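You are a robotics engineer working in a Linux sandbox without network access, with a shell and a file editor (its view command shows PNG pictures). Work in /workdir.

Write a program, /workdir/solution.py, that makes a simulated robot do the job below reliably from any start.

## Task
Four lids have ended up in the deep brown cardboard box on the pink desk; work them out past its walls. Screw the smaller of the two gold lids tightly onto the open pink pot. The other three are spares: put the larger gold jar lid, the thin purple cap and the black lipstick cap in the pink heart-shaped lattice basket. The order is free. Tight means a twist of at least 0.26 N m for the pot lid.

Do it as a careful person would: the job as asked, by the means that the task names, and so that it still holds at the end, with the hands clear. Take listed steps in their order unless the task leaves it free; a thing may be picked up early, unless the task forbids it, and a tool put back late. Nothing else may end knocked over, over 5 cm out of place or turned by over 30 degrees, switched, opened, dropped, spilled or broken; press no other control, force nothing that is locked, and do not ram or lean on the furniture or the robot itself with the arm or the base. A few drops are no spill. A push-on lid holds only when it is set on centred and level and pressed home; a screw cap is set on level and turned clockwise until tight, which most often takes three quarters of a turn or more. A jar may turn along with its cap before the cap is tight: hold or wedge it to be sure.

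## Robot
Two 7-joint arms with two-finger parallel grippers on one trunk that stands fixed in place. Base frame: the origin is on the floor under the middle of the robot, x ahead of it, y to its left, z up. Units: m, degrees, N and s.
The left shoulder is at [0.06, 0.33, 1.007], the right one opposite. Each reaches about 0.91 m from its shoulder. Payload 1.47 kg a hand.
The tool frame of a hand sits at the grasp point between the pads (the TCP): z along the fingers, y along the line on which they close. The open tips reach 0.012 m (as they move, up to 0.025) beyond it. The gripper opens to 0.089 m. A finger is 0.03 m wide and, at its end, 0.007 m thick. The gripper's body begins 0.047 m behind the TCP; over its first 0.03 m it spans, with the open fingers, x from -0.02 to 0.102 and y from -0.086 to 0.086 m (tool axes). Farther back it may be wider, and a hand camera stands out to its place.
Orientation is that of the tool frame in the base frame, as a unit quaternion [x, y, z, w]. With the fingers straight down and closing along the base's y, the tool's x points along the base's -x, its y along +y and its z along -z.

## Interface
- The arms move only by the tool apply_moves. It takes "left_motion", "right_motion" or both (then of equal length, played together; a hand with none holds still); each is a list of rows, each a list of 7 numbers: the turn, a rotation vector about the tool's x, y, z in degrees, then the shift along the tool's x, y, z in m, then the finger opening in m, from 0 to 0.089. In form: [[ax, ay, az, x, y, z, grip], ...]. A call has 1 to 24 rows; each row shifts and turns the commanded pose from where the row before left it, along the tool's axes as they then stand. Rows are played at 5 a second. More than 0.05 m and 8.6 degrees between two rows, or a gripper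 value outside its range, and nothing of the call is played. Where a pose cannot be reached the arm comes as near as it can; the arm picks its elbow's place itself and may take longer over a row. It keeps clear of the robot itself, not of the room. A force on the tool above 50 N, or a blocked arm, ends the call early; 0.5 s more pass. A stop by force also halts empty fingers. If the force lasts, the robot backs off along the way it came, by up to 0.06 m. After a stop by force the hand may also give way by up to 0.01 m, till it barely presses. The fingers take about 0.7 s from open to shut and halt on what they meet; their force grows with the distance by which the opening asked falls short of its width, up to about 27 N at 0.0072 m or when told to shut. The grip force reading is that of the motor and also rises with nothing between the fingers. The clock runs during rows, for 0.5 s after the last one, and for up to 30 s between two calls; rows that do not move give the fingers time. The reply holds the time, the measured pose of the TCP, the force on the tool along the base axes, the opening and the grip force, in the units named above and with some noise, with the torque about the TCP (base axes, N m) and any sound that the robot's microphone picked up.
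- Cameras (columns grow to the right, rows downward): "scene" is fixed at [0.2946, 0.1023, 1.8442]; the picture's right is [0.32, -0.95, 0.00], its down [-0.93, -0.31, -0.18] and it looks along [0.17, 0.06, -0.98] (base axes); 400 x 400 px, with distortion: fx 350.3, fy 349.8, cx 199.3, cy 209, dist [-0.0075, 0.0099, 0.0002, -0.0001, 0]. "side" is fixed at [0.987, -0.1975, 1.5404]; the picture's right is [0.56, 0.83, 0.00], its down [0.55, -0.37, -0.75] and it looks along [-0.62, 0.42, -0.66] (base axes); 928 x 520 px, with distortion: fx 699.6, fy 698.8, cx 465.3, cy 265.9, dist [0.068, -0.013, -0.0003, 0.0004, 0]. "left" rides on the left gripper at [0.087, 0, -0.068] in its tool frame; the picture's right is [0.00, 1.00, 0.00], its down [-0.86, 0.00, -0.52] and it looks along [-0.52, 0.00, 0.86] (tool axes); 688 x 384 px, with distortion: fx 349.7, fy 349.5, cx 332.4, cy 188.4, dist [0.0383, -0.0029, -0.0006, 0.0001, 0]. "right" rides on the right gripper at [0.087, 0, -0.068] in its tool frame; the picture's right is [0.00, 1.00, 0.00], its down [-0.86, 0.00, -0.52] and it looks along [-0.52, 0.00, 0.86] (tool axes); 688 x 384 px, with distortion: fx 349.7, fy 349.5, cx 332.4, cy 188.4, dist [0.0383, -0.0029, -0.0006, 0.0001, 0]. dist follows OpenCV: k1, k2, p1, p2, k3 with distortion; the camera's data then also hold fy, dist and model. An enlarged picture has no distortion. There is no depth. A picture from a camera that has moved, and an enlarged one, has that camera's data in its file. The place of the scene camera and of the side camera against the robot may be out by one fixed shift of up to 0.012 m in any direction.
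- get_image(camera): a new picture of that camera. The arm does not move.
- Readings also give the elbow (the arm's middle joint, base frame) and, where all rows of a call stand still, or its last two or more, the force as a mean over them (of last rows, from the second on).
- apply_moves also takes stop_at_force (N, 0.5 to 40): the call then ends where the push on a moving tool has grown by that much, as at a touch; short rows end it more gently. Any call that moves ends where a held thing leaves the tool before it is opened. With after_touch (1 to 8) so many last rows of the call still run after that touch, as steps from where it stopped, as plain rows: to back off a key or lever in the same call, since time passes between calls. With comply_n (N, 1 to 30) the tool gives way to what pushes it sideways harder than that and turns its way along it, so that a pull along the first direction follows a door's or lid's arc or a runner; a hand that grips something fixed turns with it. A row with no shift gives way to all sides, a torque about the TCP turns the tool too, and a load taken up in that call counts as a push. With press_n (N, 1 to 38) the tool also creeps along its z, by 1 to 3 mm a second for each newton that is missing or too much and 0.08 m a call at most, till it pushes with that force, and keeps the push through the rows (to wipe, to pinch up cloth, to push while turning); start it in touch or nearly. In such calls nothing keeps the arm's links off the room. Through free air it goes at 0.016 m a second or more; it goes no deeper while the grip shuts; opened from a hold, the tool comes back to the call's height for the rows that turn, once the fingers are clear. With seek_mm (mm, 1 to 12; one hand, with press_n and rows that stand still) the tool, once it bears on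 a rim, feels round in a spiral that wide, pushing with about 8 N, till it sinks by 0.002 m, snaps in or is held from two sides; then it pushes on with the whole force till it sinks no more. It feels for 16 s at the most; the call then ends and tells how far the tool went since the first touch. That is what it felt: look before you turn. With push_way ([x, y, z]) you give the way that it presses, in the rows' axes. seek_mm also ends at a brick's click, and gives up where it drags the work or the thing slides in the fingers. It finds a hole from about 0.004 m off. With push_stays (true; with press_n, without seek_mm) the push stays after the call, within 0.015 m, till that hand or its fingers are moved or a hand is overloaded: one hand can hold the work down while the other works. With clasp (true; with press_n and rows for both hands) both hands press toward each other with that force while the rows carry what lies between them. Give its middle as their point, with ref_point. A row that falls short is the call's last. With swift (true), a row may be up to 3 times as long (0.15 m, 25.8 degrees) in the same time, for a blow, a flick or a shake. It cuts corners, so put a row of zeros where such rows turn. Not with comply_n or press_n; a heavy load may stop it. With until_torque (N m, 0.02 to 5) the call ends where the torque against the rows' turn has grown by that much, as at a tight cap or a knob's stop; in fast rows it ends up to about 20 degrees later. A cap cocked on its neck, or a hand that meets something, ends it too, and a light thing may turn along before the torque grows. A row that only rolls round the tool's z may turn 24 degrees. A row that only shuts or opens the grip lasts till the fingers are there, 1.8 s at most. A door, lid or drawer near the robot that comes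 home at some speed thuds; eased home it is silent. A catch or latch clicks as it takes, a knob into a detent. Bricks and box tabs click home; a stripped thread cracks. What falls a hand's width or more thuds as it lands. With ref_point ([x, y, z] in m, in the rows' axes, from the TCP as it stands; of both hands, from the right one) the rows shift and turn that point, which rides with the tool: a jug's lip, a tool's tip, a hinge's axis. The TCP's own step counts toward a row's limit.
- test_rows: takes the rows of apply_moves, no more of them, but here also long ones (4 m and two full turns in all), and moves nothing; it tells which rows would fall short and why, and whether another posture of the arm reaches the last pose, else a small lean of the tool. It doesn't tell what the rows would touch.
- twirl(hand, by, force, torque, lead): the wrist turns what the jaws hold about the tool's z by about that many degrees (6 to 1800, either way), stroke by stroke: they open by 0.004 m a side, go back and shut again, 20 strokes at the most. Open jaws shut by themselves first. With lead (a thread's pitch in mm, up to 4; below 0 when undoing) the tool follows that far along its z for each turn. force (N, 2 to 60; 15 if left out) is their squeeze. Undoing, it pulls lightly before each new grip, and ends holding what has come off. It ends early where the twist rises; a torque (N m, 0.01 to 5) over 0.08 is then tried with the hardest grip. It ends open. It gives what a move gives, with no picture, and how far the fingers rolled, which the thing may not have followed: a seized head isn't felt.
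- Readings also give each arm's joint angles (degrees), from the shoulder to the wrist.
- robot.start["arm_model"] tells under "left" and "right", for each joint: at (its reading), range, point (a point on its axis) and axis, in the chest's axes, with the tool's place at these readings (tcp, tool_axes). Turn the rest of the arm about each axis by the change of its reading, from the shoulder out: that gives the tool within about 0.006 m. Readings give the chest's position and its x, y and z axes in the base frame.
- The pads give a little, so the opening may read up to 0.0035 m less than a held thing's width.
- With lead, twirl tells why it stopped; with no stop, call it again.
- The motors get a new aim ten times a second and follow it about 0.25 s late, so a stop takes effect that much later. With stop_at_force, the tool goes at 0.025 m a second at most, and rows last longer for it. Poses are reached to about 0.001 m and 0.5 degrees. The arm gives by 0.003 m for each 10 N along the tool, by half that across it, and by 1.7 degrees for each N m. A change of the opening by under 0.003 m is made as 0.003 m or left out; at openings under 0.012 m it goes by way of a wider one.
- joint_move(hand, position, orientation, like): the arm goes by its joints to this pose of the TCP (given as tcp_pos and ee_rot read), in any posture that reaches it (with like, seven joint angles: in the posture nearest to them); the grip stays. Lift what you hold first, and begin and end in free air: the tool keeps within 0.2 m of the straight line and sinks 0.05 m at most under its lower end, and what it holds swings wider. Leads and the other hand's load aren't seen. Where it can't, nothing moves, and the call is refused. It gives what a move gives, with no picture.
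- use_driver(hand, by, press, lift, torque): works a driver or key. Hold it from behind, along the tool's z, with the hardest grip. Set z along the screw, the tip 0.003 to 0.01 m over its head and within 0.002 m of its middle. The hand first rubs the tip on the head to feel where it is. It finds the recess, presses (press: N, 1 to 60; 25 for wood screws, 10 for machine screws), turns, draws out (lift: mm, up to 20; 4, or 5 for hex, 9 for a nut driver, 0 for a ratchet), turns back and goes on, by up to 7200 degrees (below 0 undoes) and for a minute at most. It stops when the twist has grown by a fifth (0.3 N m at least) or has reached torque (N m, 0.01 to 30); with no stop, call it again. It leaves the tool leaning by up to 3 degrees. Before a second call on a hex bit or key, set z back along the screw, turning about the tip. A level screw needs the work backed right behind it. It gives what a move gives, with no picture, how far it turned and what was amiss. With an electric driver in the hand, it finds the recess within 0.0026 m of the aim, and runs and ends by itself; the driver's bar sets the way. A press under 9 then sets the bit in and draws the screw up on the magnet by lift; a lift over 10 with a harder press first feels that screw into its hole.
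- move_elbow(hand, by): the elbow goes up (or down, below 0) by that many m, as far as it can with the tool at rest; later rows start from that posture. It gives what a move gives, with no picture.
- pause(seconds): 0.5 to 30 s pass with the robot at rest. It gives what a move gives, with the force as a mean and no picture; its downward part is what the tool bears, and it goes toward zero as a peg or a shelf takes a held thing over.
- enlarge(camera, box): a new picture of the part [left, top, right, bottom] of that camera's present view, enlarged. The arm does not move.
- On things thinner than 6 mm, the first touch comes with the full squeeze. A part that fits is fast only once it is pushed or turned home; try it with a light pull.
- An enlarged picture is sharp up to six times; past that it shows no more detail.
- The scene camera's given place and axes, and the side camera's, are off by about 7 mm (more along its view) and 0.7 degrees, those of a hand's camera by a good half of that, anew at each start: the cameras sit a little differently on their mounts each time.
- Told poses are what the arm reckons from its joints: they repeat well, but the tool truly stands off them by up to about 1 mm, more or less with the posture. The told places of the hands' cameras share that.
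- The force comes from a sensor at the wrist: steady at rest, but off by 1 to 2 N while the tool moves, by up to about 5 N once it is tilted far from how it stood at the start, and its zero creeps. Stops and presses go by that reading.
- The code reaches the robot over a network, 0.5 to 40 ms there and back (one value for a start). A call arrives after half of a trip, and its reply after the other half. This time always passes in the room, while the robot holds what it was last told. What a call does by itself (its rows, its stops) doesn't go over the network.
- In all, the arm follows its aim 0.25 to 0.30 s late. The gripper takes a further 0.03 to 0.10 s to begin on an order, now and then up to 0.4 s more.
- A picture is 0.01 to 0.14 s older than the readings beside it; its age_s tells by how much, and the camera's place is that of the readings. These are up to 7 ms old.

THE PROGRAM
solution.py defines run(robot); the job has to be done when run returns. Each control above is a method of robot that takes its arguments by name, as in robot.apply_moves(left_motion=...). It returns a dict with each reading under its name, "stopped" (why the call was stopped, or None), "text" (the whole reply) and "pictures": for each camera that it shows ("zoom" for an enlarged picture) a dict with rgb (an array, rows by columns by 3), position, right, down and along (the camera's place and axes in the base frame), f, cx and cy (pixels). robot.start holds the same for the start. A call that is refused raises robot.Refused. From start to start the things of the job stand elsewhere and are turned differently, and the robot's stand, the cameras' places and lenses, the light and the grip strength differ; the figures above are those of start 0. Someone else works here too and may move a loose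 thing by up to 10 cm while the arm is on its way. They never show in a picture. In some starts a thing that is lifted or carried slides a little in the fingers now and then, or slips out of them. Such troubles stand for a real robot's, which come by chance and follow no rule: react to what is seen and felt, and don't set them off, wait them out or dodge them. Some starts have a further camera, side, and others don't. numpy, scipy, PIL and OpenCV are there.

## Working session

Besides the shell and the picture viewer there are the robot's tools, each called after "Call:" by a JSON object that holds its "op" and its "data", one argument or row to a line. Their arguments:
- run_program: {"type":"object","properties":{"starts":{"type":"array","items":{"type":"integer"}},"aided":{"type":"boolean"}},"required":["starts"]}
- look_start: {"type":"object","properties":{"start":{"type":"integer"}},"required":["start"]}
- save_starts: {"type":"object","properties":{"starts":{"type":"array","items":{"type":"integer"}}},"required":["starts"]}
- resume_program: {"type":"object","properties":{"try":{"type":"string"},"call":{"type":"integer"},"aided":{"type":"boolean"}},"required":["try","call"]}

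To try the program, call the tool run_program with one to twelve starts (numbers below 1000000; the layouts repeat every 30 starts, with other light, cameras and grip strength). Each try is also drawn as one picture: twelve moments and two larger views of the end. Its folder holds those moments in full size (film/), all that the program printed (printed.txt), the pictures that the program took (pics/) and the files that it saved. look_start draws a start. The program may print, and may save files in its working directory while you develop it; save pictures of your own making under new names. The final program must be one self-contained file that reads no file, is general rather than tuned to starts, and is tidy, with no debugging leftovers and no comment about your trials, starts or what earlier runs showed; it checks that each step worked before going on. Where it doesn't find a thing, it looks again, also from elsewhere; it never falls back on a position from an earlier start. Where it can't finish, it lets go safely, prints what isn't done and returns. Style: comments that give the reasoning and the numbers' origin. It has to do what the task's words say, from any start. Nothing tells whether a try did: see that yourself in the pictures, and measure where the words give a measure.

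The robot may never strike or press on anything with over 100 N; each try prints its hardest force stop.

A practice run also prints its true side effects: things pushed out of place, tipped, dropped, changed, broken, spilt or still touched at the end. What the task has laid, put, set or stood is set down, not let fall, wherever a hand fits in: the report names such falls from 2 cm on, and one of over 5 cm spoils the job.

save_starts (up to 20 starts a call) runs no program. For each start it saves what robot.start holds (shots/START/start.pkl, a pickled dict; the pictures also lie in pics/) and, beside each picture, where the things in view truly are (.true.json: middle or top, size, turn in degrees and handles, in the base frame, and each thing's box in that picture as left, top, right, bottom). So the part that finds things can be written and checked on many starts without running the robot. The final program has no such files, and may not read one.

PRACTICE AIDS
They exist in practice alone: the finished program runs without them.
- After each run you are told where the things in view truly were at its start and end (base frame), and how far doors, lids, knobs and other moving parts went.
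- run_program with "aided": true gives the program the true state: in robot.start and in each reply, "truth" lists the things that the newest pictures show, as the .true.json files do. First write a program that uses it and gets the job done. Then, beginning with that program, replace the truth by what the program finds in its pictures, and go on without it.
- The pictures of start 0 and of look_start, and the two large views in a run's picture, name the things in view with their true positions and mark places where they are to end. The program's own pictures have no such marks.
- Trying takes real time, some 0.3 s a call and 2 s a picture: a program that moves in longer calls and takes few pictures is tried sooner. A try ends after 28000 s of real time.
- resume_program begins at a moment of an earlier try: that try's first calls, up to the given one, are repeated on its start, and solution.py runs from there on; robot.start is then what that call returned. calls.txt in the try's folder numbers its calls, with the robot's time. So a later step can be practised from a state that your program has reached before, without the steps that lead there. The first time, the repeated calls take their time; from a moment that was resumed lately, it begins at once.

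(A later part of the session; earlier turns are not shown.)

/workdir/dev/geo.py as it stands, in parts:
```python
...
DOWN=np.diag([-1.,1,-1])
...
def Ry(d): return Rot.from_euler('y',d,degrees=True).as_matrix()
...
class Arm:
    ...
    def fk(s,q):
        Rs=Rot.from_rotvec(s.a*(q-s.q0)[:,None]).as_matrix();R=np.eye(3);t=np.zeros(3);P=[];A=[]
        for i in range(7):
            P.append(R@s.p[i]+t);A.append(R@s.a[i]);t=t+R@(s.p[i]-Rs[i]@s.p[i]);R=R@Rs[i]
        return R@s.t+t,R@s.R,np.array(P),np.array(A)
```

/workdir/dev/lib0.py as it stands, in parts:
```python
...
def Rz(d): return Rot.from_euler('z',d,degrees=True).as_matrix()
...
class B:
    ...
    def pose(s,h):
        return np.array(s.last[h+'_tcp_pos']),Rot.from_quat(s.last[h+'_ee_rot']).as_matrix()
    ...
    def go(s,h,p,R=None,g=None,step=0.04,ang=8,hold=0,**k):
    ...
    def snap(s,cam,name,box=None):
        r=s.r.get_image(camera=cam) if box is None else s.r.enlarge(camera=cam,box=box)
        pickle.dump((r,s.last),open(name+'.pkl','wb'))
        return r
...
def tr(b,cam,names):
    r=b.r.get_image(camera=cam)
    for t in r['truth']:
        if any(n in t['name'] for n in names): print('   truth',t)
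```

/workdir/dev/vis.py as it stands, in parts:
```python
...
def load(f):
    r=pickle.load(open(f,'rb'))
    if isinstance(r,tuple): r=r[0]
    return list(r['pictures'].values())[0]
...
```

View /workdir/dev/m.png

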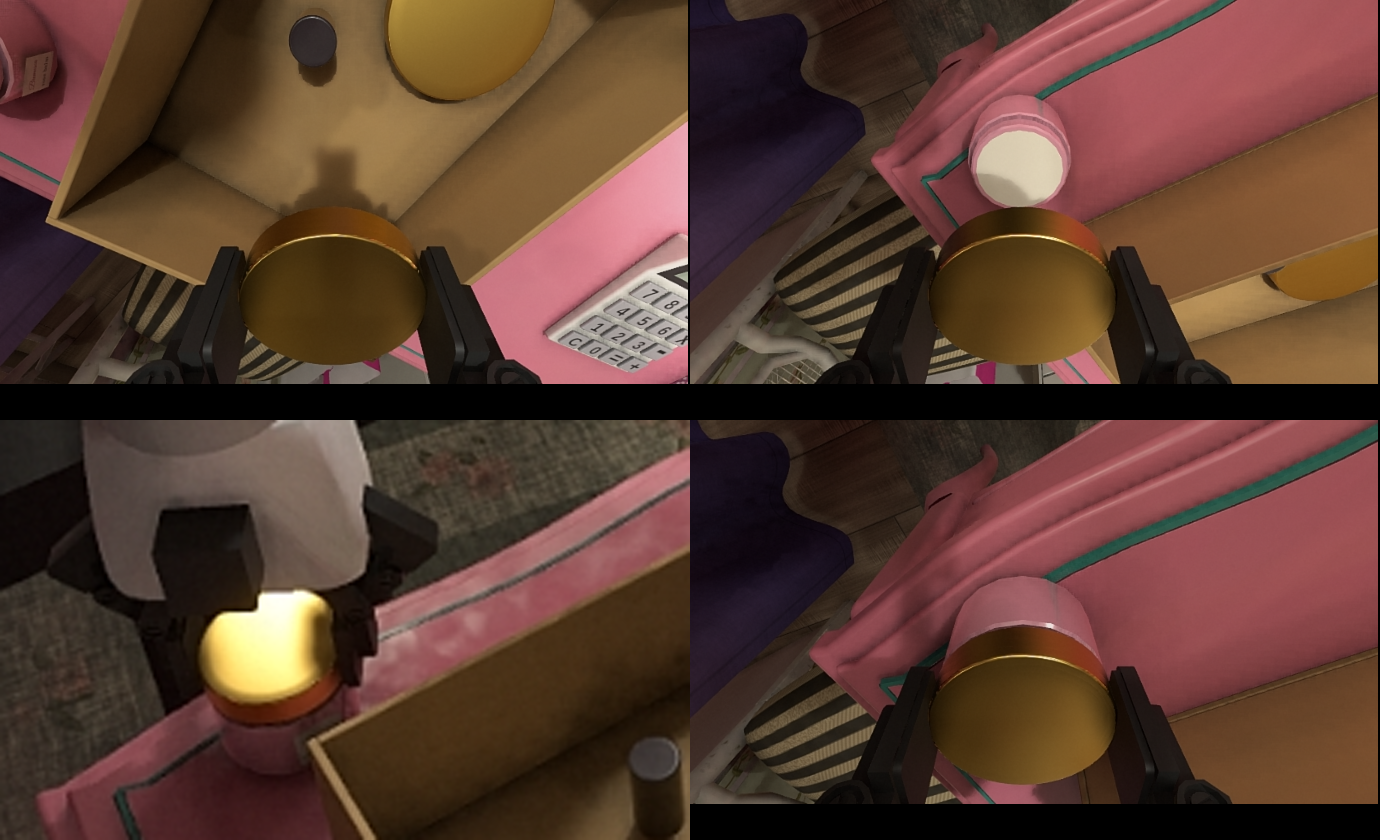

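```bash
cd /workdir; cat >> dev/lib0.py <<'E'
def yaws(b,cam):
    r=b.r.get_image(camera=cam)
    return [(t['name'][:4],t['centre'],t['yaw'],t['tilt']) for t in r['truth'] if t['name'] in('pot lid','rose balm pot')]
def brief(r,h):
    ex=[l[:90] for l in r['text'].split('\n') if not l.startswith(('left_','right_','chest','time','left joints','right joints'))]
    return f"p {r[h+'_tcp_pos']} F {r[h+'_wrist_force']} T {r[h+'_wrist_torque']} w {r[h+'_gripper_width']} J7 {r[h+'_joint angles'][6]} {ex}"
E
cat dev/lib0.py > solution.py; cat >> solution.py <<'E'
def run(robot):
    b=B.__new__(B);b.r=robot;h='right'
    for i in range(12):
        r=robot.apply_moves(right_motion=[[0,0,8,0,0,0,0]]*3,press_n=8,until_torque=0.35)
        print(brief(r,h),yaws(b,h) if i%3==2 or r['stopped'] else '')
        if r['stopped']: break
E
```

```text
(no output)
```

Call:
{"op": "resume_program", "data": {
  "try": "006_start0",
  "call": 20,
  "aided": true
}}

```text
start 0: the program ran to its end; ended at 39 s after 16 calls; force stops 0; side effects: rose balm/cap is still touched; picture: runs/007_start0/film.png
truly, at the start (base frame, m): rose balm pot middle [0.397, -0.086, 0.797], turned 96.0 degrees; jar lid middle [0.595, 0.07, 0.786], turned -90.0 degrees; lattice basket top [0.663, 0.387, 0.779], turned -90.0 degrees; lipstick cap middle [0.535, 0.02, 0.8], turned -90.0 degrees; marker cap middle [0.525, 0.08, 0.808], turned -90.0 degrees; gold hair clip middle [0.395, 0.232, 0.78], turned -2.0 degrees; finger ring middle [0.479, 0.251, 0.798], turned -79.0 degrees; finger ring middle [0.477, 0.282, 0.798], turned -84.0 degrees; finger ring middle [0.477, 0.313, 0.798], turned -93.0 degrees; finger ring middle [0.522, 0.257, 0.798], turned -82.0 degrees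; finger ring middle [0.518, 0.284, 0.798], turned -81.0 degrees; finger ring middle [0.477, 0.344, 0.798], turned -94.0 degrees; finger ring middle [0.519, 0.314, 0.798], turned -80.0 degrees; finger ring middle [0.475, 0.371, 0.798], turned -78.0 degrees; ring tray middle [0.496, 0.329, 0.791], turned -87.0 degrees; finger ring middle [0.514, 0.347, 0.798], turned -79.0 degrees
truly, at the end (base frame, m): rose balm pot middle [0.399, -0.084, 0.797], turned 60.0 degrees; jar lid middle [0.595, 0.07, 0.786], turned -90.0 degrees; lattice basket top [0.663, 0.387, 0.779], turned -90.0 degrees; lipstick cap middle [0.535, 0.02, 0.8], turned -90.0 degrees; marker cap middle [0.525, 0.08, 0.808], turned -90.0 degrees; pot lid middle [0.399, -0.084, 0.817], turned 19.0 degrees; open mailing box middle [0.57, 0.02, 0.82], turned -90.0 degrees; gold hair clip middle [0.395, 0.232, 0.78], turned -2.0 degrees; finger ring middle [0.479, 0.251, 0.798], turned -79.0 degrees; finger ring middle [0.477, 0.282, 0.798], turned -84.0 degrees; finger ring middle [0.522, 0.257, 0.798], turned -82.0 degrees; finger ring middle [0.477, 0.313, 0.798], turned -93.0 degrees; finger ring middle [0.518, 0.284, 0.798], turned -81.0 degrees; finger ring middle [0.477, 0.344, 0.798], turned -94.0 degrees; finger ring middle [0.519, 0.314, 0.798], turned -80.0 degrees; finger ring middle [0.475, 0.371, 0.798], turned -78.0 degrees
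truly, parts that move: pink desk upper left drawer slides from 0 (shut) to 220 (open) mm: 0 at the start, 0 to 0 on the way, 0 at the end; calculator four key slides from 0 (shut) to 3 (open) mm: -0 at the start, -0 to -0 on the way, -0 at the end; calculator seven key slides from 0 (shut) to 3 (open) mm: -0 at the start, -0 to -0 on the way, -0 at the end; calculator one key slides from 0 (shut) to 3 (open) mm: -0 at the start, -0 to -0 on the way, -0 at the end; calculator clear key slides from 0 (shut) to 3 (open) mm: -0 at the start, -0 to -0 on the way, -0 at the end; calculator five key slides from 0 (shut) to 3 (open) mm: -0 at the start, -0 to -0 on the way, -0 at the end; calculator eight key slides from 0 (shut) to 3 (open) mm: -0 at the start, -0 to -0 on the way, -0 at the end; calculator two key slides from 0 (shut) to 3 (open) mm: -0 at the start, -0 to -0 on the way, -0 at the end
p [0.3979, -0.0858, 0.8331] F [-1.3, -1.7, 8.3] T [-0.11, 0.11, 0.06] w 0.0605 J7 -91.3 [] 
p [0.3979, -0.0858, 0.8328] F [-0.5, -1.0, 6.1] T [-0.08, 0.09, 0.05] w 0.0605 J7 -67.8 [] 
p [0.398, -0.0858, 0.8325] F [-0.7, -1.1, 6.1] T [-0.07, 0.08, 0.06] w 0.0605 J7 -44.1 [] [('rose', [0.398, -0.086, 0.797], 95.0, 0), ('pot ', [0.398, -0.086, 0.819], -125.0, 0)]
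p [0.398, -0.0857, 0.8323] F [-0.4, -1.2, 6.3] T [-0.08, 0.08, 0.06] w 0.0605 J7 -20.3 [] 
p [0.3979, -0.0856, 0.832] F [-1.2, -1.9, 8.2] T [-0.04, 0.12, 0.06] w 0.0605 J7 3.8 [] 
p [0.3975, -0.0855, 0.8315] F [-0.2, -1.6, 5.9] T [-0.01, 0.09, 0.05] w 0.0605 J7 28.1 [] [('rose', [0.398, -0.086, 0.797], 95.0, 0), ('pot ', [0.398, -0.086, 0.818], 162.0, 0)]
p [0.3973, -0.085, 0.8313] F [-1.3, -1.2, 7.8] T [-0.03, 0.07, 0.06] w 0.0605 J7 51.9 [] 
p [0.3973, -0.0845, 0.8311] F [-1.4, -0.5, 7.8] T [0.02, 0.07, 0.05] w 0.0605 J7 76.3 [] 
p [0.3981, -0.0842, 0.8309] F [0.6, 1.5, 6.5] T [-0.09, 0.04, 0.04] w 0.0605 J7 100.0 [] [('rose', [0.398, -0.084, 0.797], 90.0, 0), ('pot ', [0.398, -0.084, 0.817], 90.0, 0)]
p [0.3982, -0.0842, 0.8306] F [0.3, 0.4, 7.3] T [-0.04, -0.07, 0.05] w 0.0605 J7 124.0 [] 
p [0.3989, -0.0838, 0.8304] F [0.3, 1.8, 7.3] T [-0.04, -0.09, 0.09] w 0.0605 J7 147.8 [] 
p [0.3989, -0.0837, 0.8304] F [1.1, 0.3, 9.2] T [-0.05, -0.09, 0.13] w 0.0605 J7 171.7 [] [('rose', [0.399, -0.084, 0.797], 60.0, 0), ('pot ', [0.399, -0.084, 0.817], 19.0, 0)]
```

```bash
cd /workdir; cat dev/lib0.py > solution.py; cat >> solution.py <<'E'
def run(robot):
    b=B.__new__(B);b.r=robot;h='right'
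    for i in range(3):
        r=robot.apply_moves(right_motion=[[0,0,12,0,0,0,0]]*5,press_n=[15,32,32][i],until_torque=0.35)
        print(brief(r,h),yaws(b,h))
    for i in range(13):
        r=robot.apply_moves(right_motion=[[0,0,4,0,0,0,0]]*2+[[0]*7]*2,press_n=32,until_torque=0.35)
        print(brief(r,h),yaws(b,h) if i%3==0 or r['stopped'] else '')
        if r['stopped'] or r['right_wrist_torque'][2]>.5: break
    print(yaws(b,h))
E
```

```text
(no output)
```

Call:
{"op": "resume_program", "data": {
  "try": "006_start0",
  "call": 20,
  "aided": true
}}

```text
start 0: the program ran to its end; ended at 35 s after 11 calls; force stops 0; side effects: rose balm is still touched; picture: runs/008_start0/film.png
truly, at the start (base frame, m): rose balm pot middle [0.397, -0.086, 0.797], turned 96.0 degrees; jar lid middle [0.595, 0.07, 0.786], turned -90.0 degrees; lattice basket top [0.663, 0.387, 0.779], turned -90.0 degrees; lipstick cap middle [0.535, 0.02, 0.8], turned -90.0 degrees; marker cap middle [0.525, 0.08, 0.808], turned -90.0 degrees; gold hair clip middle [0.395, 0.232, 0.78], turned -2.0 degrees; finger ring middle [0.479, 0.251, 0.798], turned -79.0 degrees; finger ring middle [0.477, 0.282, 0.798], turned -84.0 degrees; finger ring middle [0.477, 0.313, 0.798], turned -93.0 degrees; finger ring middle [0.522, 0.257, 0.798], turned -82.0 degrees; finger ring middle [0.518, 0.284, 0.798], turned -81.0 degrees; finger ring middle [0.477, 0.344, 0.798], turned -94.0 degrees; finger ring middle [0.519, 0.314, 0.798], turned -80.0 degrees; finger ring middle [0.475, 0.371, 0.798], turned -78.0 degrees; ring tray middle [0.496, 0.329, 0.791], turned -87.0 degrees; finger ring middle [0.514, 0.347, 0.798], turned -79.0 degrees
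truly, at the end (base frame, m): rose balm pot middle [0.405, -0.086, 0.797], turned -1.0 degrees; jar lid middle [0.595, 0.07, 0.786], turned -90.0 degrees; lattice basket top [0.663, 0.387, 0.779], turned -90.0 degrees; lipstick cap middle [0.535, 0.02, 0.8], turned -90.0 degrees; marker cap middle [0.525, 0.08, 0.808], turned -90.0 degrees; pot lid middle [0.405, -0.086, 0.818], turned 101.0 degrees; open mailing box middle [0.57, 0.02, 0.82], turned -90.0 degrees; gold hair clip middle [0.395, 0.232, 0.78], turned -2.0 degrees; finger ring middle [0.479, 0.251, 0.798], turned -79.0 degrees; finger ring middle [0.477, 0.282, 0.798], turned -84.0 degrees; finger ring middle [0.522, 0.257, 0.798], turned -82.0 degrees; finger ring middle [0.477, 0.313, 0.798], turned -93.0 degrees; finger ring middle [0.518, 0.284, 0.798], turned -81.0 degrees; finger ring middle [0.477, 0.344, 0.798], turned -94.0 degrees; finger ring middle [0.519, 0.314, 0.798], turned -80.0 degrees; finger ring middle [0.475, 0.371, 0.798], turned -78.0 degrees
p [0.3977, -0.0857, 0.8324] F [-3.9, -4.2, 15.2] T [-0.11, 0.15, 0.06] w 0.0605 J7 -56.2 [] [('rose', [0.398, -0.086, 0.797], 96.0, 0), ('pot ', [0.398, -0.086, 0.819], -113.0, 0)]
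p [0.4017, -0.0815, 0.8206] F [0.4, 1.3, 19.4] T [0.01, 0.02, 0.15] w 0.06 J7 2.5 [] [('rose', [0.401, -0.082, 0.797], 60.0, 0), ('pot ', [0.401, -0.082, 0.818], -175.0, 0)]
p [0.4021, -0.0832, 0.8052] F [1.3, -1.0, 19.0] T [-0.31, 0.14, 0.21] w 0.0591 J7 60.5 [] [('rose', [0.402, -0.083, 0.797], 21.0, 0), ('pot ', [0.402, -0.083, 0.818], 124.0, 0)]
p [0.4022, -0.0828, 0.7967] F [0.3, -2.8, 25.1] T [-0.3, 0.25, 0.26] w 0.0591 J7 66.8 [] [('rose', [0.402, -0.083, 0.797], 14.0, 0), ('pot ', [0.402, -0.083, 0.818], 117.0, 0)]
p [0.4042, -0.084, 0.7966] F [1.9, -5.4, 31.8] T [-0.48, 0.49, 0.48] w 0.0591 J7 73.5 [] 
p [0.4051, -0.0859, 0.7966] F [3.4, -7.7, 32.2] T [-0.46, 0.52, 0.57] w 0.0591 J7 81.2 [] 
[('rose', [0.405, -0.086, 0.797], -1.0, 0), ('pot ', [0.405, -0.086, 0.818], 101.0, 0)]
```

```bash
cd /workdir; cat dev/lib0.py > solution.py; cat >> solution.py <<'E'
def run(robot):
    b=B(robot);h='right'
    r=robot.apply_moves(right_motion=[[0,0,10,0,0,0,0]]*2,press_n=11);print(brief(r,h))
    r=robot.apply_moves(right_motion=[[0,0,11,0,0,0,0]]*24,press_n=11,until_torque=0.05)
    print(brief(r,h),yaws(b,h));b.last=r
    p,R=b.pose(h)
    b.go(h,p,R,.075,hold=2)
    b.go(h,p+[0,0,.03],R)
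    for k in range(2): b.go(h,p+[0,0,.03],Rz(90*(k+1))@R,.038)
    R=b.pose(h)[1]
    b.go(h,p+[0,0,.005],R,stop_at_force=4)
    r=robot.apply_moves(right_motion=[[0,0,0,0,0,0,.038]]*6,press_n=37);print(brief(r,h),yaws(b,h))
    for i in range(13):
        r=robot.apply_moves(right_motion=[[0,0,3,0,0,0,.038]]*3+[[0,0,0,0,0,0,.038]]*2,press_n=37)
        print(brief(r,h),yaws(b,h))
        if r['stopped'] or r['right_wrist_torque'][2]>.5: break
E
```

```text
(no output)
```

Call:
{"op": "resume_program", "data": {
  "try": "006_start0",
  "call": 20,
  "aided": true
}}

```text
start 0: the program ran to its end; ended at 65 s after 36 calls; force stops 0; side effects: open mailing box was pushed out of place; open mailing box is still touched; rose balm/cap is still touched; picture: runs/009_start0/film.png
truly, at the start (base frame, m): rose balm pot middle [0.397, -0.086, 0.797], turned 96.0 degrees; jar lid middle [0.595, 0.07, 0.786], turned -90.0 degrees; lattice basket top [0.663, 0.387, 0.779], turned -90.0 degrees; lipstick cap middle [0.535, 0.02, 0.8], turned -90.0 degrees; marker cap middle [0.525, 0.08, 0.808], turned -90.0 degrees; gold hair clip middle [0.395, 0.232, 0.78], turned -2.0 degrees; finger ring middle [0.479, 0.251, 0.798], turned -79.0 degrees; finger ring middle [0.477, 0.282, 0.798], turned -84.0 degrees; finger ring middle [0.477, 0.313, 0.798], turned -93.0 degrees; finger ring middle [0.522, 0.257, 0.798], turned -82.0 degrees; finger ring middle [0.518, 0.284, 0.798], turned -81.0 degrees; finger ring middle [0.477, 0.344, 0.798], turned -94.0 degrees; finger ring middle [0.519, 0.314, 0.798], turned -80.0 degrees; finger ring middle [0.475, 0.371, 0.798], turned -78.0 degrees; ring tray middle [0.496, 0.329, 0.791], turned -87.0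 degrees; finger ring middle [0.514, 0.347, 0.798], turned -79.0 degrees
truly, at the end (base frame, m): rose balm pot middle [0.396, -0.083, 0.797], turned 82.0 degrees; jar lid middle [0.582, 0.015, 0.786], turned -89.0 degrees; lattice basket top [0.663, 0.387, 0.779], turned -90.0 degrees; lipstick cap middle [0.523, -0.036, 0.8], turned -89.0 degrees; marker cap middle [0.512, 0.024, 0.808], turned -89.0 degrees; pot lid middle [0.396, -0.083, 0.816], turned 30.0 degrees; open mailing box middle [0.558, -0.036, 0.82], turned -89.0 degrees; gold hair clip middle [0.395, 0.232, 0.78], turned -2.0 degrees; finger ring middle [0.479, 0.251, 0.798], turned -79.0 degrees; finger ring middle [0.522, 0.257, 0.798], turned -82.0 degrees; finger ring middle [0.477, 0.282, 0.798], turned -84.0 degrees; finger ring middle [0.477, 0.313, 0.798], turned -93.0 degrees; finger ring middle [0.518, 0.284, 0.798], turned -81.0 degrees; finger ring middle [0.477, 0.344, 0.798], turned -94.0 degrees; finger ring middle [0.519, 0.314, 0.798], turned -80.0 degrees; finger ring middle [0.475, 0.371, 0.798], turned -78.0 degrees
[57.1, 0.9, -21.2, 137.4, 0.4, 41.9, -42.3] t 40.9 []
p [0.4017, -0.0828, 0.8479] F [-8.1, -7.7, 38.0] T [-0.36, 0.56, 0.07] w 0.034 J7 -43.1 [] [('rose', [0.399, -0.083, 0.797], 93.0, 0), ('pot ', [0.399, -0.083, 0.817], 54.0, 0)]
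p [0.4037, -0.0813, 0.8432] F [-2.2, -2.7, 28.2] T [-0.19, 0.11, 0.02] w 0.0453 J7 -34.5 [] [('rose', [0.4, -0.083, 0.797], 93.0, 0), ('pot ', [0.4, -0.083, 0.817], 48.0, 0)]
p [0.4043, -0.0799, 0.8331] F [2.6, 2.1, 21.1] T [-0.04, 0.03, 0.0] w 0.0481 J7 -26.0 [] [('rose', [0.4, -0.083, 0.797], 92.0, 0), ('pot ', [0.4, -0.083, 0.817], 48.0, 0)]
p [0.4026, -0.0811, 0.8063] F [3.1, 3.4, 8.9] T [-0.07, 0.06, 0.01] w 0.0725 J7 -18.8 [] [('rose', [0.399, -0.083, 0.797], 92.0, 0), ('pot ', [0.399, -0.083, 0.817], 48.0, 0)]
p [0.4035, -0.08, 0.8] F [-5.3, -4.0, 36.5] T [-0.01, 0.01, 0.12] w 0.0768 J7 -10.7 [] [('rose', [0.399, -0.083, 0.797], 92.0, 0), ('pot ', [0.399, -0.083, 0.817], 47.0, 0)]
p [0.4044, -0.0785, 0.7984] F [-4.4, -2.5, 37.9] T [-0.08, -0.02, 0.12] w 0.0812 J7 -2.4 [] [('rose', [0.4, -0.083, 0.797], 91.0, 0), ('pot ', [0.4, -0.083, 0.817], 47.0, 0)]
p [0.4057, -0.0762, 0.7961] F [-1.0, 1.9, 36.9] T [-0.25, 0.05, 0.17] w 0.0872 J7 6.5 [] [('rose', [0.4, -0.083, 0.797], 91.0, 0), ('pot ', [0.4, -0.083, 0.817], 46.0, 0)]
p [0.4065, -0.0759, 0.7944] F [0.0, 2.8, 37.0] T [-0.32, 0.08, 0.21] w 0.0915 J7 15.1 [] [('rose', [0.4, -0.083, 0.797], 90.0, 0), ('pot ', [0.4, -0.083, 0.816], 43.0, 0)]
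p [0.4077, -0.0766, 0.7944] F [1.9, 2.3, 37.1] T [-0.48, 0.12, 0.3] w 0.0915 J7 23.3 [] [('rose', [0.4, -0.083, 0.797], 89.0, 0), ('pot ', [0.4, -0.083, 0.816], 37.0, 0)]
p [0.41, -0.0774, 0.7944] F [6.4, 0.9, 37.9] T [-0.58, 0.32, 0.29] w 0.0915 J7 31.8 [] [('rose', [0.399, -0.083, 0.797], 89.0, 0), ('pot ', [0.399, -0.083, 0.816], 37.0, 0)]
p [0.4116, -0.078, 0.7945] F [8.8, -0.3, 37.0] T [-0.6, 0.44, 0.42] w 0.0915 J7 39.8 [] [('rose', [0.399, -0.083, 0.797], 88.0, 0), ('pot ', [0.399, -0.083, 0.816], 36.0, 0)]
p [0.4125, -0.0792, 0.7945] F [10.7, -0.7, 36.3] T [-0.55, 0.53, 0.44] w 0.0915 J7 48.2 [] [('rose', [0.399, -0.083, 0.797], 87.0, 0), ('pot ', [0.399, -0.083, 0.816], 35.0, 0)]
p [0.4123, -0.0802, 0.7947] F [10.3, -4.4, 38.2] T [-0.37, 0.62, 0.4] w 0.0915 J7 56.6 [] [('rose', [0.397, -0.083, 0.797], 83.0, 0), ('pot ', [0.397, -0.083, 0.816], 31.0, 0)]
p [0.4125, -0.0814, 0.7945] F [8.7, -6.0, 40.9] T [-0.63, 0.46, 0.45] w 0.0904 J7 65.6 [] [('rose', [0.396, -0.083, 0.797], 82.0, 0), ('pot ', [0.396, -0.083, 0.816], 30.0, 0)]
```

```bash
cd /workdir; cut -c1-420 runs/009_start0/printed.txt | sed -n 1,8p
```

```text
p [0.3978, -0.0857, 0.8331] F [-2.1, -2.2, 10.7] T [-0.15, 0.14, 0.05] w 0.0605 J7 -95.4 []
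p [0.3986, -0.0843, 0.8303] F [0.2, -0.7, 0.3] T [-0.02, -0.01, -0.01] w 0.0605 J7 135.8 ['stopped in row 23 (right hand): the torque grew by the amount asked; the commanded pose is'] [('rose', [0.399, -0.085, 0.797], 93.0, 0), ('pot ', [0.399, -0.085, 0.817], 54.0, 0)]
right go [ 0.3986 -0.0843  0.8303] err [-0.1  0.2  0. ] 0.0 stop None F [0.2, 0.1, -0.2] T [-0.02, 0.03, 0.0] w 0.0752 0.1 J [62.3, 3.3, -26.3, 138.6, 2.4, 38.2, 135.8] t 32.1 []
right go [ 0.3986 -0.0843  0.8603] err [ 0.   0.8 -0.7] 0.0 stop None F [0.1, 0.1, 0.1] T [-0.01, 0.01, 0.0] w 0.0752 0.1 J [62.1, -0.7, -26.1, 137.0, -0.4, 43.3, 138.0] t 33.6 []
right go [ 0.3986 -0.0843  0.8603] err [ 0.2 -0.4  0.2] 0.3 stop None F [0.0, 0.0, 0.0] T [0.01, 0.0, 0.0] w 0.0384 0.1 J [59.6, -0.7, -23.7, 136.8, -0.1, 43.9, 47.3] t 36.6 []
right go [ 0.3986 -0.0843  0.8603] err [ 0.2 -0.6  0.2] 0.4 stop None F [0.1, 0.1, 0.0] T [-0.02, 0.01, 0.0] w 0.0384 0.1 J [57.3, -0.7, -21.4, 136.7, -0.4, 44.0, -41.9] t 39.5 []
right go [ 0.3986 -0.0843  0.8353] err [-0.1 -1.  13.2] 0.2 stop stopped in row 1 (right hand): the force on the tool changed by as much as was asked; the commanded pose now lies on the row's line, as far along as the tool got F [-0.1, -0.1, 0.6] T [-0.03, 0.01, 0.0] w 0.0384 0.1 J [57.1, 0.9, -21.2, 137.4, 0.4, 41.9, -42.3] t 40.9 []
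p [0.4017, -0.0828, 0.8479] F [-8.1, -7.7, 38.0] T [-0.36, 0.56, 0.07] w 0.034 J7 -43.1 [] [('rose', [0.399, -0.083, 0.797], 93.0, 0), ('pot ', [0.399, -0.083, 0.817], 54.0, 0)]
```

View /workdir/runs/009_start0/film.png

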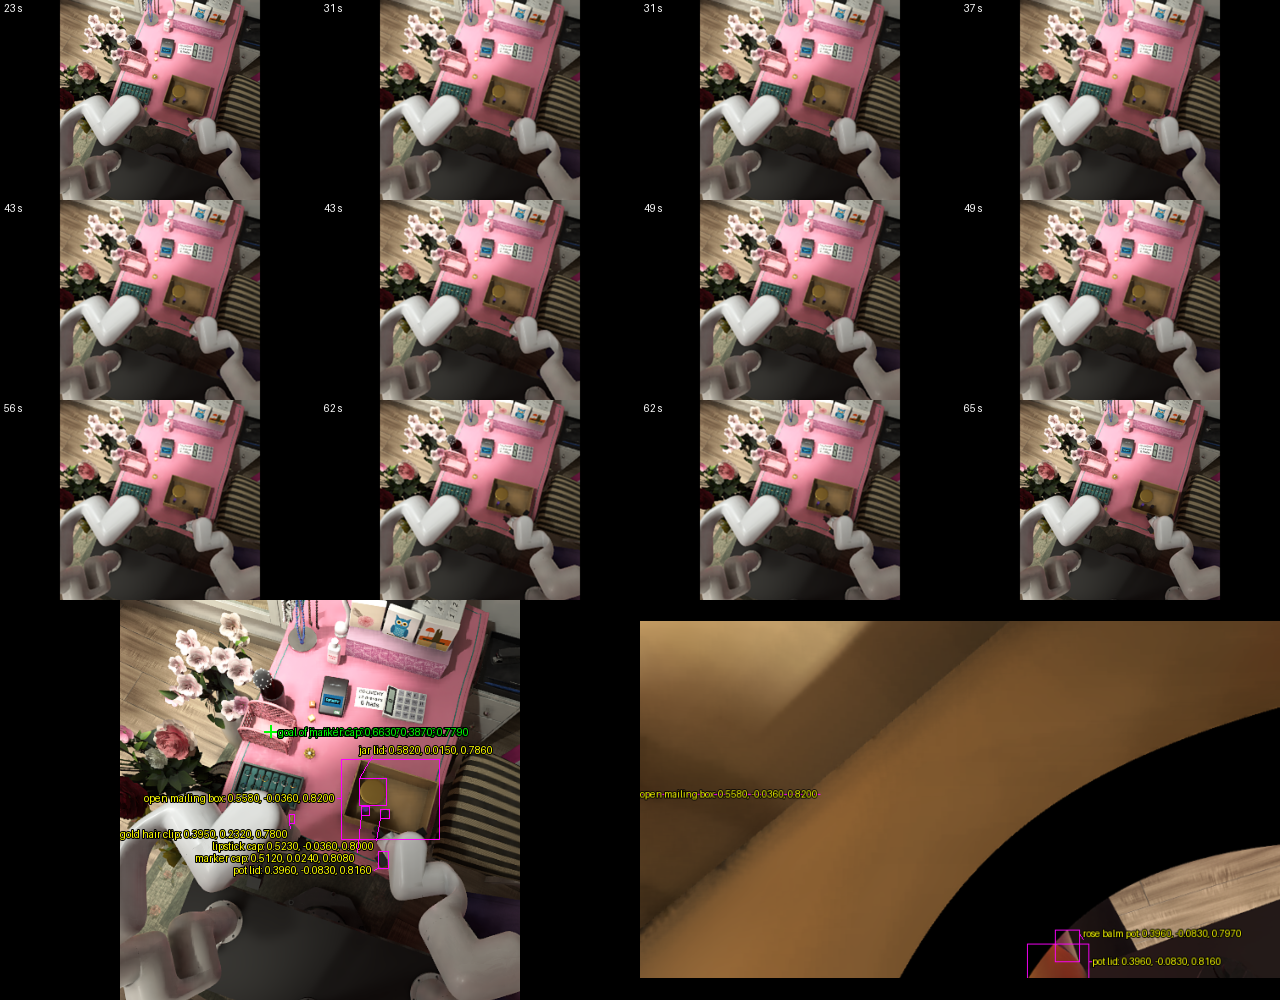

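```bash
cd /workdir; sed -n 18,32p runs/009_start0/calls.txt; cat dev/lib0.py > solution.py; cat >> solution.py <<'E'
def run(robot):
    b=B(robot);h='right';g=.022
    p,R=b.pose(h);p=np.array([.399,-.084,.8303])
    b.go(h,p+[0,0,.035],R,g,hold=3)
    b.go(h,p+[0,0,.005],R,stop_at_force=4)
    r=robot.apply_moves(right_motion=[[0,0,0,0,0,0,g]]*6,press_n=35);print(brief(r,h),yaws(b,h))
    for i in range(7):
        r=robot.apply_moves(right_motion=[[0,0,3,0,0,0,g]]*3+[[0,0,0,0,0,0,g]]*2,press_n=35)
        print(brief(r,h),yaws(b,h))
        if r['stopped'] or r['right_wrist_torque'][2]>.5 or r['right_tcp_pos'][2]<.843: break
E
```

```text
18 23.4 s apply_moves
19 23.4 s get_image
20 24.7 s apply_moves
21 25.7 s apply_moves
22 30.7 s apply_moves
23 30.7 s get_image
24 32.1 s apply_moves
25 33.6 s apply_moves
26 36.6 s apply_moves
27 39.5 s apply_moves
28 40.9 s apply_moves
29 43.3 s apply_moves
30 43.3 s get_image
31 45.8 s apply_moves
32 45.8 s get_image
```

Call:
{"op": "resume_program", "data": {
  "try": "009_start0",
  "call": 27,
  "aided": true
}}

```text
start 0: the program ran to its end; ended at 53 s after 12 calls; force stops 0; side effects: rose balm/cap is still touched; picture: runs/010_start0/film.png
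truly, at the start (base frame, m): rose balm pot middle [0.397, -0.086, 0.797], turned 96.0 degrees; jar lid middle [0.595, 0.07, 0.786], turned -90.0 degrees; lattice basket top [0.663, 0.387, 0.779], turned -90.0 degrees; lipstick cap middle [0.535, 0.02, 0.8], turned -90.0 degrees; marker cap middle [0.525, 0.08, 0.808], turned -90.0 degrees; gold hair clip middle [0.395, 0.232, 0.78], turned -2.0 degrees; finger ring middle [0.479, 0.251, 0.798], turned -79.0 degrees; finger ring middle [0.477, 0.282, 0.798], turned -84.0 degrees; finger ring middle [0.477, 0.313, 0.798], turned -93.0 degrees; finger ring middle [0.522, 0.257, 0.798], turned -82.0 degrees; finger ring middle [0.518, 0.284, 0.798], turned -81.0 degrees; finger ring middle [0.477, 0.344, 0.798], turned -94.0 degrees; finger ring middle [0.519, 0.314, 0.798], turned -80.0 degrees; finger ring middle [0.475, 0.371, 0.798], turned -78.0 degrees; ring tray middle [0.496, 0.329, 0.791], turned -87.0 degrees; finger ring middle [0.514, 0.347, 0.798], turned -79.0 degrees
truly, at the end (base frame, m): rose balm pot middle [0.4, -0.082, 0.797], turned 90.0 degrees; jar lid middle [0.595, 0.07, 0.786], turned -90.0 degrees; lattice basket top [0.663, 0.387, 0.779], turned -90.0 degrees; lipstick cap middle [0.535, 0.02, 0.8], turned -90.0 degrees; marker cap middle [0.525, 0.08, 0.808], turned -90.0 degrees; pot lid middle [0.4, -0.082, 0.817], turned 45.0 degrees; open mailing box middle [0.57, 0.02, 0.82], turned -90.0 degrees; gold hair clip middle [0.395, 0.232, 0.78], turned -2.0 degrees; finger ring middle [0.479, 0.251, 0.798], turned -79.0 degrees; finger ring middle [0.522, 0.257, 0.798], turned -82.0 degrees; finger ring middle [0.477, 0.282, 0.798], turned -84.0 degrees; finger ring middle [0.477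, 0.313, 0.798], turned -93.0 degrees; finger ring middle [0.518, 0.284, 0.798], turned -81.0 degrees; finger ring middle [0.477, 0.344, 0.798], turned -94.0 degrees; finger ring middle [0.519, 0.314, 0.798], turned -80.0 degrees; finger ring middle [0.475, 0.371, 0.798], turned -78.0 degrees
right go [ 0.399  -0.084   0.8653] err [-0.2  0.   0.1] 0.0 stop None F [0.1, 0.2, 0.0] T [-0.04, 0.01, 0.0] w 0.0223 0.1 J [57.3, -1.2, -21.3, 136.3, -0.7, 44.9, -41.6] t 40.9 []
right go [ 0.399  -0.084   0.8353] err [ 0.1 -0.1 13.8] 0.2 stop stopped in row 1 (right hand): the force on the tool changed by as much as was asked; the commanded pose now lies on the row's line, as far along as the tool got F [-0.1, -0.2, 0.8] T [-0.02, 0.0, 0.01] w 0.0223 0.1 J [57.0, 1.0, -21.0, 137.2, 0.4, 42.1, -42.4] t 42.4 []
p [0.4015, -0.0826, 0.8484] F [-7.0, -8.2, 34.2] T [-0.31, 0.45, 0.04] w 0.0216 J7 -42.8 [] [('rose', [0.399, -0.084, 0.797], 93.0, 0), ('pot ', [0.399, -0.084, 0.817], 54.0, 0)]
p [0.4022, -0.0819, 0.8481] F [-7.0, -7.0, 35.1] T [-0.3, 0.41, 0.15] w 0.0216 J7 -34.6 [] [('rose', [0.4, -0.083, 0.797], 92.0, 0), ('pot ', [0.4, -0.083, 0.817], 48.0, 0)]
p [0.4038, -0.0807, 0.8477] F [-4.3, -3.9, 34.3] T [-0.33, 0.3, 0.02] w 0.0207 J7 -25.3 [] [('rose', [0.4, -0.082, 0.797], 91.0, 0), ('pot ', [0.4, -0.082, 0.817], 46.0, 0)]
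p [0.4059, -0.0801, 0.8442] F [1.1, -1.0, 27.9] T [-0.21, 0.12, 0.02] w 0.0237 J7 -15.9 [] [('rose', [0.4, -0.082, 0.797], 90.0, 0), ('pot ', [0.4, -0.082, 0.817], 46.0, 0)]
p [0.4061, -0.0803, 0.8302] F [5.9, -0.3, 20.6] T [-0.1, 0.03, 0.07] w 0.0524 J7 -8.1 [] [('rose', [0.4, -0.082, 0.797], 90.0, 0), ('pot ', [0.4, -0.082, 0.817], 45.0, 0)]
```

```bash
cd /workdir
cat >> dev/geo.py <<'E'
    def ik(s,p,R,q,pref=None,it=60):
        q=q.copy()
        for i in range(it):
            t,Q,P,A=s.fk(q);e=np.r_[p-t,.3*Rot.from_matrix(R@Q.T).as_rotvec()]
            J=np.vstack([np.cross(A,t-P).T,.3*A.T]);Ji=J.T@np.linalg.inv(J@J.T+1e-4*np.eye(6))
            dq=Ji@e
            if pref is not None and i<it-10: dq+=(np.eye(7)-Ji@J)@pref(q)
            q=q+dq*min(1,.3/np.abs(dq).max())
        return q,np.linalg.norm(e)
E
python3 - <<'E'
import sys;sys.path.insert(0,'dev')
from geo import *
import pickle
np.set_printoptions(suppress=True,precision=3,linewidth=150)
d=pickle.load(open('shots/0/start.pkl','rb'));L=Arm(d['arm_model']['left'],np.array(d['chest position']))
for bk in ([.663,.387],[.613,.387],[.713,.387],[.713,.287],[.813,.187]):
  for z,lean in ((.82,10),(.96,10),(.82,20),(.96,25)):
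    R=DOWN@Ry(-lean);out=''
    for j3 in (-60,-30,0,30,60):
        q,e=L.ik(np.array([*bk,z]),R,np.radians([-j3*.5,20,-j3,90,0,60,-180]),lambda q:np.array([0,0,np.radians(j3)-q[2],0,0,0,0])*.7)
        out+=f' | {np.degrees(q[6]):5.0f} el{L.fk(q)[2][3][1:].round(2)} {"!" if e>.001 else " "}'
    print(bk,z,lean,out)
E
```

```text
[0.663, 0.387] 0.82 10  |  -219 el[0.2  1.18]   |  -203 el[0.28 1.23]   |  -187 el[0.35 1.24]   |  -170 el[0.42 1.23]   |  -153 el[0.5  1.18]  
[0.663, 0.387] 0.96 10  |  -206 el[0.25 1.24]   |  -195 el[0.3  1.26]   |  -186 el[0.34 1.27]   |  -178 el[0.39 1.26]   |  -166 el[0.45 1.24]  
[0.663, 0.387] 0.82 20  |  -229 el[0.19 1.19]   |  -213 el[0.28 1.24]   |  -191 el[0.35 1.25]   |  -165 el[0.42 1.24]   |  -145 el[0.51 1.19]  
[0.663, 0.387] 0.96 25  |  -210 el[0.26 1.27]   |  -198 el[0.31 1.28]   |  -190 el[0.34 1.28]   |  -181 el[0.37 1.28]   |  -167 el[0.42 1.27]  
[0.613, 0.387] 0.82 10  |  -220 el[0.21 1.22]   |  -203 el[0.29 1.25]   |  -188 el[0.35 1.26]   |  -172 el[0.4  1.25]   |  -153 el[0.49 1.22]  
[0.613, 0.387] 0.96 10  |  -201 el[0.27 1.28]   |  -192 el[0.32 1.29]   |  -187 el[0.34 1.29]   |  -182 el[0.37 1.29]   |  -173 el[0.41 1.28]  
[0.613, 0.387] 0.82 20  |  -232 el[0.2  1.23]   |  -214 el[0.29 1.26]   |  -193 el[0.34 1.27]   |  -168 el[0.4  1.26]   |  -144 el[0.49 1.22]  
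[0.613, 0.387] 0.96 25  |  -196 el[0.32 1.3 ]   |  -193 el[0.33 1.3 ]   |  -191 el[0.34 1.3 ]   |  -189 el[0.34 1.3 ]   |  -185 el[0.36 1.3 ]  
[0.713, 0.387] 0.82 10  |  -216 el[0.21 1.14]   |  -202 el[0.28 1.19]   |  -186 el[0.35 1.2 ]   |  -170 el[0.42 1.19]   |  -155 el[0.49 1.14]  
[0.713, 0.387] 0.96 10  |  -207 el[0.24 1.2 ]   |  -196 el[0.3  1.23]   |  -186 el[0.35 1.24]   |  -175 el[0.4  1.23]   |  -164 el[0.45 1.2 ]  
[0.713, 0.387] 0.82 20  |  -225 el[0.19 1.16]   |  -211 el[0.27 1.21]   |  -189 el[0.35 1.22]   |  -165 el[0.42 1.21]   |  -148 el[0.51 1.15]  
[0.713, 0.387] 0.96 25  |  -214 el[0.23 1.23]   |  -200 el[0.3  1.26]   |  -188 el[0.34 1.26]   |  -176 el[0.39 1.26]   |  -160 el[0.46 1.23]  
[0.713, 0.287] 0.82 10  |  -206 el[0.17 1.14]   |  -192 el[0.25 1.19]   |  -175 el[0.31 1.21]   |  -159 el[0.38 1.19]   |  -145 el[0.46 1.14]  
[0.713, 0.287] 0.96 10  |  -198 el[0.21 1.2 ]   |  -186 el[0.27 1.23]   |  -176 el[0.32 1.24]   |  -166 el[0.37 1.23]   |  -154 el[0.42 1.2 ]  
[0.713, 0.287] 0.82 20  |  -214 el[0.16 1.15]   |  -197 el[0.24 1.21]   |  -173 el[0.32 1.22]   |  -151 el[0.39 1.21]   |  -136 el[0.47 1.16]  
[0.713, 0.287] 0.96 25  |  -202 el[0.21 1.23]   |  -186 el[0.27 1.26]   |  -174 el[0.32 1.26]   |  -162 el[0.36 1.26]   |  -147 el[0.43 1.23]  
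[0.813, 0.187] 0.82 10  |  -178 el[0.26 1.03] ! |  -173 el[0.27 1.03] ! |  -168 el[0.27 1.03] ! |  -164 el[0.27 1.03] ! |  -159 el[0.28 1.03] !
[0.813, 0.187] 0.96 10  |  -179 el[0.25 1.1 ] ! |  -174 el[0.26 1.12] ! |  -169 el[0.27 1.08] ! |  -166 el[0.28 1.09] ! |  -159 el[0.3  1.11] !
[0.813, 0.187] 0.82 20  |  -191 el[0.18 1.07]   |  -180 el[0.22 1.11]   |  -165 el[0.27 1.12]   |  -150 el[0.33 1.11]   |  -143 el[0.36 1.07]  
[0.813, 0.187] 0.96 25  |  -188 el[0.19 1.13]   |  -177 el[0.23 1.17]   |  -165 el[0.28 1.18]   |  -153 el[0.32 1.17]   |  -145 el[0.36 1.14]  
```

```bash
cd /workdir; cat dev/lib0.py > solution.py; cat >> solution.py <<'E'
def run(robot):
    b=B(robot);h='right'
    p,R=b.pose(h)
    b.go(h,p,R,.075,hold=2);b.go(h,p+[0,0,.1],R);b.go(h,[.35,-.3,1.05],R)
    h='left'
    R=Rz(45)@DOWN
    b.go(h,[.595,.07,.95],R,0.0)
    b.go(h,[.592,.065,.83],R)
    b.go(h,[.592,.065,.81],R,stop_at_force=4)
    b.go(h,b.pose(h)[0],R,hold=3,press_n=5)
    b.go(h,b.pose(h)[0]+[.015,-.05,0],R,step=.005,press_n=5)
    b.go(h,b.pose(h)[0]+[0,0,.12],R)
    b.go(h,[.6,.02,.95],Rz(120)@DOWN,.089)
    R=Rz(180)@DOWN@Ry(32)
    b.go(h,[.58,.02,.92],R,.089,hold=2)
    r=robot.get_image(camera=h);c=[t['centre'] for t in r['truth'] if t['name']=='jar lid'][0];print(c)
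    p=np.array(c)-R@[-.010,0,.007];p[2]=.7815+.012*np.cos(.558)+.016*np.sin(.558)
    b.go(h,p+[0,0,.1],R);b.go(h,p,R,stop_at_force=4,hold=2)
    b.go(h,p,R,0.,hold=2)
    b.go(h,p+[0,0,.16],R,hold=2);tr(b,h,['jar lid'])
    b.go(h,[.55,.15,1.0],Rz(90)@DOWN);b.go(h,[.6,.3,1.0],DOWN@Ry(-10),hold=2);tr(b,h,['jar lid'])
    R=DOWN@Ry(-10)
    b.go(h,[.665,.387,.98],R,hold=2);tr(b,h,['jar lid']);print(b.last['left_elbow'])
    b.snap('side','side')
E
```

```text
(no output)
```

Call:
{"op": "resume_program", "data": {
  "try": "006_start0",
  "call": 20,
  "aided": true
}}

```text
start 0: the program ran to its end; ended at 65 s after 23 calls; force stops 0; side effects: horn button jar/cap is still touched; picture: runs/011_start0/film.png
truly, at the start (base frame, m): rose balm pot middle [0.397, -0.086, 0.797], turned 96.0 degrees; jar lid middle [0.595, 0.07, 0.786], turned -90.0 degrees; lattice basket top [0.663, 0.387, 0.779], turned -90.0 degrees; lipstick cap middle [0.535, 0.02, 0.8], turned -90.0 degrees; marker cap middle [0.525, 0.08, 0.808], turned -90.0 degrees; gold hair clip middle [0.395, 0.232, 0.78], turned -2.0 degrees; finger ring middle [0.479, 0.251, 0.798], turned -79.0 degrees; finger ring middle [0.477, 0.282, 0.798], turned -84.0 degrees; finger ring middle [0.477, 0.313, 0.798], turned -93.0 degrees; finger ring middle [0.522, 0.257, 0.798], turned -82.0 degrees; finger ring middle [0.518, 0.284, 0.798], turned -81.0 degrees; finger ring middle [0.477, 0.344, 0.798], turned -94.0 degrees; finger ring middle [0.519, 0.314, 0.798], turned -80.0 degrees; finger ring middle [0.475, 0.371, 0.798], turned -78.0 degrees; ring tray middle [0.496, 0.329, 0.791], turned -87.0 degrees; finger ring middle [0.514, 0.347, 0.798], turned -79.0 degrees
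truly, at the end (base frame, m): rose balm pot middle [0.397, -0.086, 0.797], turned 96.0 degrees; jar lid middle [0.678, 0.387, 0.973], turned 89.0 degrees; lattice basket top [0.663, 0.387, 0.779], turned -90.0 degrees; lipstick cap middle [0.535, 0.02, 0.8], turned -90.0 degrees; marker cap middle [0.525, 0.08, 0.808], turned -90.0 degrees; pompom pen middle [0.751, 0.417, 0.877], turned -90.0 degrees; lattice basket middle [0.663, 0.387, 0.836], turned -90.0 degrees; pencil middle [0.785, 0.41, 0.854], turned -90.0 degrees; pen pot middle [0.763, 0.402, 0.83], turned -90.0 degrees; finger ring middle [0.513, 0.404, 0.798], turned -86.0 degrees; finger ring middle [0.512, 0.372, 0.798], turned -92.0 degrees; finger ring middle [0.514, 0.347, 0.798], turned -79.0 degrees; size marker middle [0.756, 0.276, 0.784], turned -40.0 degrees; finger ring middle [0.519, 0.314, 0.798], turned -80.0 degrees; flower brooch middle [0.642, 0.245, 0.78], turned -90.0 degrees; finger ring middle [0.518, 0.284, 0.798], turned -81.0 degrees
truly, parts that move: card terminal ok key slides from 0 (shut) to 3 (open) mm: -0 at the start, -0 to -0 on the way, -0 at the end; calculator seven key slides from 0 (shut) to 3 (open) mm: -0 at the start, -0 to -0 on the way, -0 at the end; calculator four key slides from 0 (shut) to 3 (open) mm: -0 at the start, -0 to -0 on the way, -0 at the end; calculator one key slides from 0 (shut) to 3 (open) mm: -0 at the start, -0 to -0 on the way, -0 at the end; calculator clear key slides from 0 (shut) to 3 (open) mm: -0 at the start, -0 to -0 on the way, -0 at the end; calculator eight key slides from 0 (shut) to 3 (open) mm: -0 at the start, -0 to -0 on the way, -0 at the end
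, 0.8, 5.1] T [0.04, 0.01, 0.01] w 0.0 21.6 J [45.3, 35.7, -22.9, 95.7, 17.0, 52.1, -118.9] t 36.8 []
left go [0.6069 0.0156 0.8174] err [-0.5 -0.5  0.2] 0.3 stop None F [-2.3, 3.4, 9.5] T [0.13, 0.04, 0.04] w 0.0 21.0 J [45.4, 42.4, -20.7, 83.9, 16.5, 57.0, -114.5] t 39.6 []
left go [0.6064 0.0151 0.9376] err [-0.5 -0.1 -1.1] 0.1 stop None F [-0.2, -0.2, 0.0] T [0.02, -0.03, 0.0] w 0.0 21.4 J [44.4, 35.0, -20.7, 75.6, 12.4, 71.6, -111.9] t 40.9 []
left go [0.6  0.02 0.95] err [ 0.   0.1 -0.1] 0.3 stop None F [0.0, 0.1, -0.2] T [0.0, -0.01, -0.01] w 0.0888 0.0 J [54.7, 36.1, -36.1, 76.2, 21.0, 74.4, -41.5] t 43.4 []
left go [0.58 0.02 0.92] err [0.1 0.1 0.5] 0.3 stop None F [-0.2, -0.4, 0.1] T [0.05, -0.01, 0.04] w 0.0888 0.0 J [93.3, 29.4, -62.6, 117.8, 16.0, 22.3, 26.3] t 46.2 []
[0.608, 0.034, 0.786]
left go [0.6128 0.034  0.9002] err [-0.7 -0.5 -0.7] 0.3 stop None F [-0.1, -0.8, 0.0] T [0.08, 0.0, 0.05] w 0.0888 0.1 J [82.5, 32.4, -54.5, 114.5, 19.4, 19.4, 21.8] t 47.1 []
left go [0.6128 0.034  0.8002] err [ 0.   0.6 -0.3] 0.2 stop None F [0.0, -0.4, 0.0] T [0.05, 0.01, 0.04] w 0.0888 0.1 J [70.6, 41.0, -39.5, 114.9, 25.6, 7.5, 19.5] t 52.0 []
left go [0.6128 0.034  0.8002] err [ 0.  -0.4  0.5] 0.2 stop None F [-0.1, -0.2, 0.2] T [0.03, 0.01, 0.02] w 0.0821 26.4 J [71.1, 41.3, -39.9, 114.9, 25.5, 7.3, 19.8] t 53.7 []
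left go [0.6128 0.034  0.9602] err [-0.1  0.3 -0.6] 0.4 stop None F [0.0, -0.3, 0.0] T [0.04, 0.0, 0.03] w 0.0821 26.9 J [88.4, 28.4, -62.6, 111.2, 15.2, 28.0, 23.5] t 55.5 []
   truth {'name': 'jar lid', 'centre': [0.608, 0.034, 0.946], 'size': [0.082, 0.082, 0.014], 'yaw': -90.0, 'tilt': 0, 'foot_top_z': [0.939, 0.953]}
left go [0.55 0.15 1.  ] err [ 1.3 -0.2  1.4] 0.5 stop None F [0.3, 0.3, 0.0] T [-0.04, 0.02, 0.0] w 0.0821 26.5 J [62.8, 13.0, -47.5, 99.9, 10.3, 71.6, -77.5] t 58.4 []
left go [0.6 0.3 1. ] err [-0.9 -0.1  0. ] 0.5 stop None F [0.2, -0.2, -0.1] T [0.02, 0.03, 0.0] w 0.0821 27.1 J [-69.8, 38.0, 91.9, 105.7, -44.6, 70.4, -146.6] t 63.6 []
   truth {'name': 'jar lid', 'centre': [0.612, 0.3, 0.993], 'size': [0.082, 0.082, 0.014], 'yaw': 90.0, 'tilt': 42, 'foot_top_z': [0.96, 1.026]}
left go [0.665 0.387 0.98 ] err [ 0.6  0.1 -0.1] 0.2 stop None F [-0.2, -0.1, 0.0] T [0.02, -0.03, 0.0] w 0.0821 27.5 J [-60.6, 45.3, 78.7, 90.4, -48.8, 72.4, -157.5] t 65.2 []
   truth {'name': 'jar lid', 'centre': [0.678, 0.387, 0.973], 'size': [0.082, 0.082, 0.014], 'yaw': 89.0, 'tilt': 42, 'foot_top_z': [0.94, 1.006]}
[0.211, 0.4931, 1.206]
```

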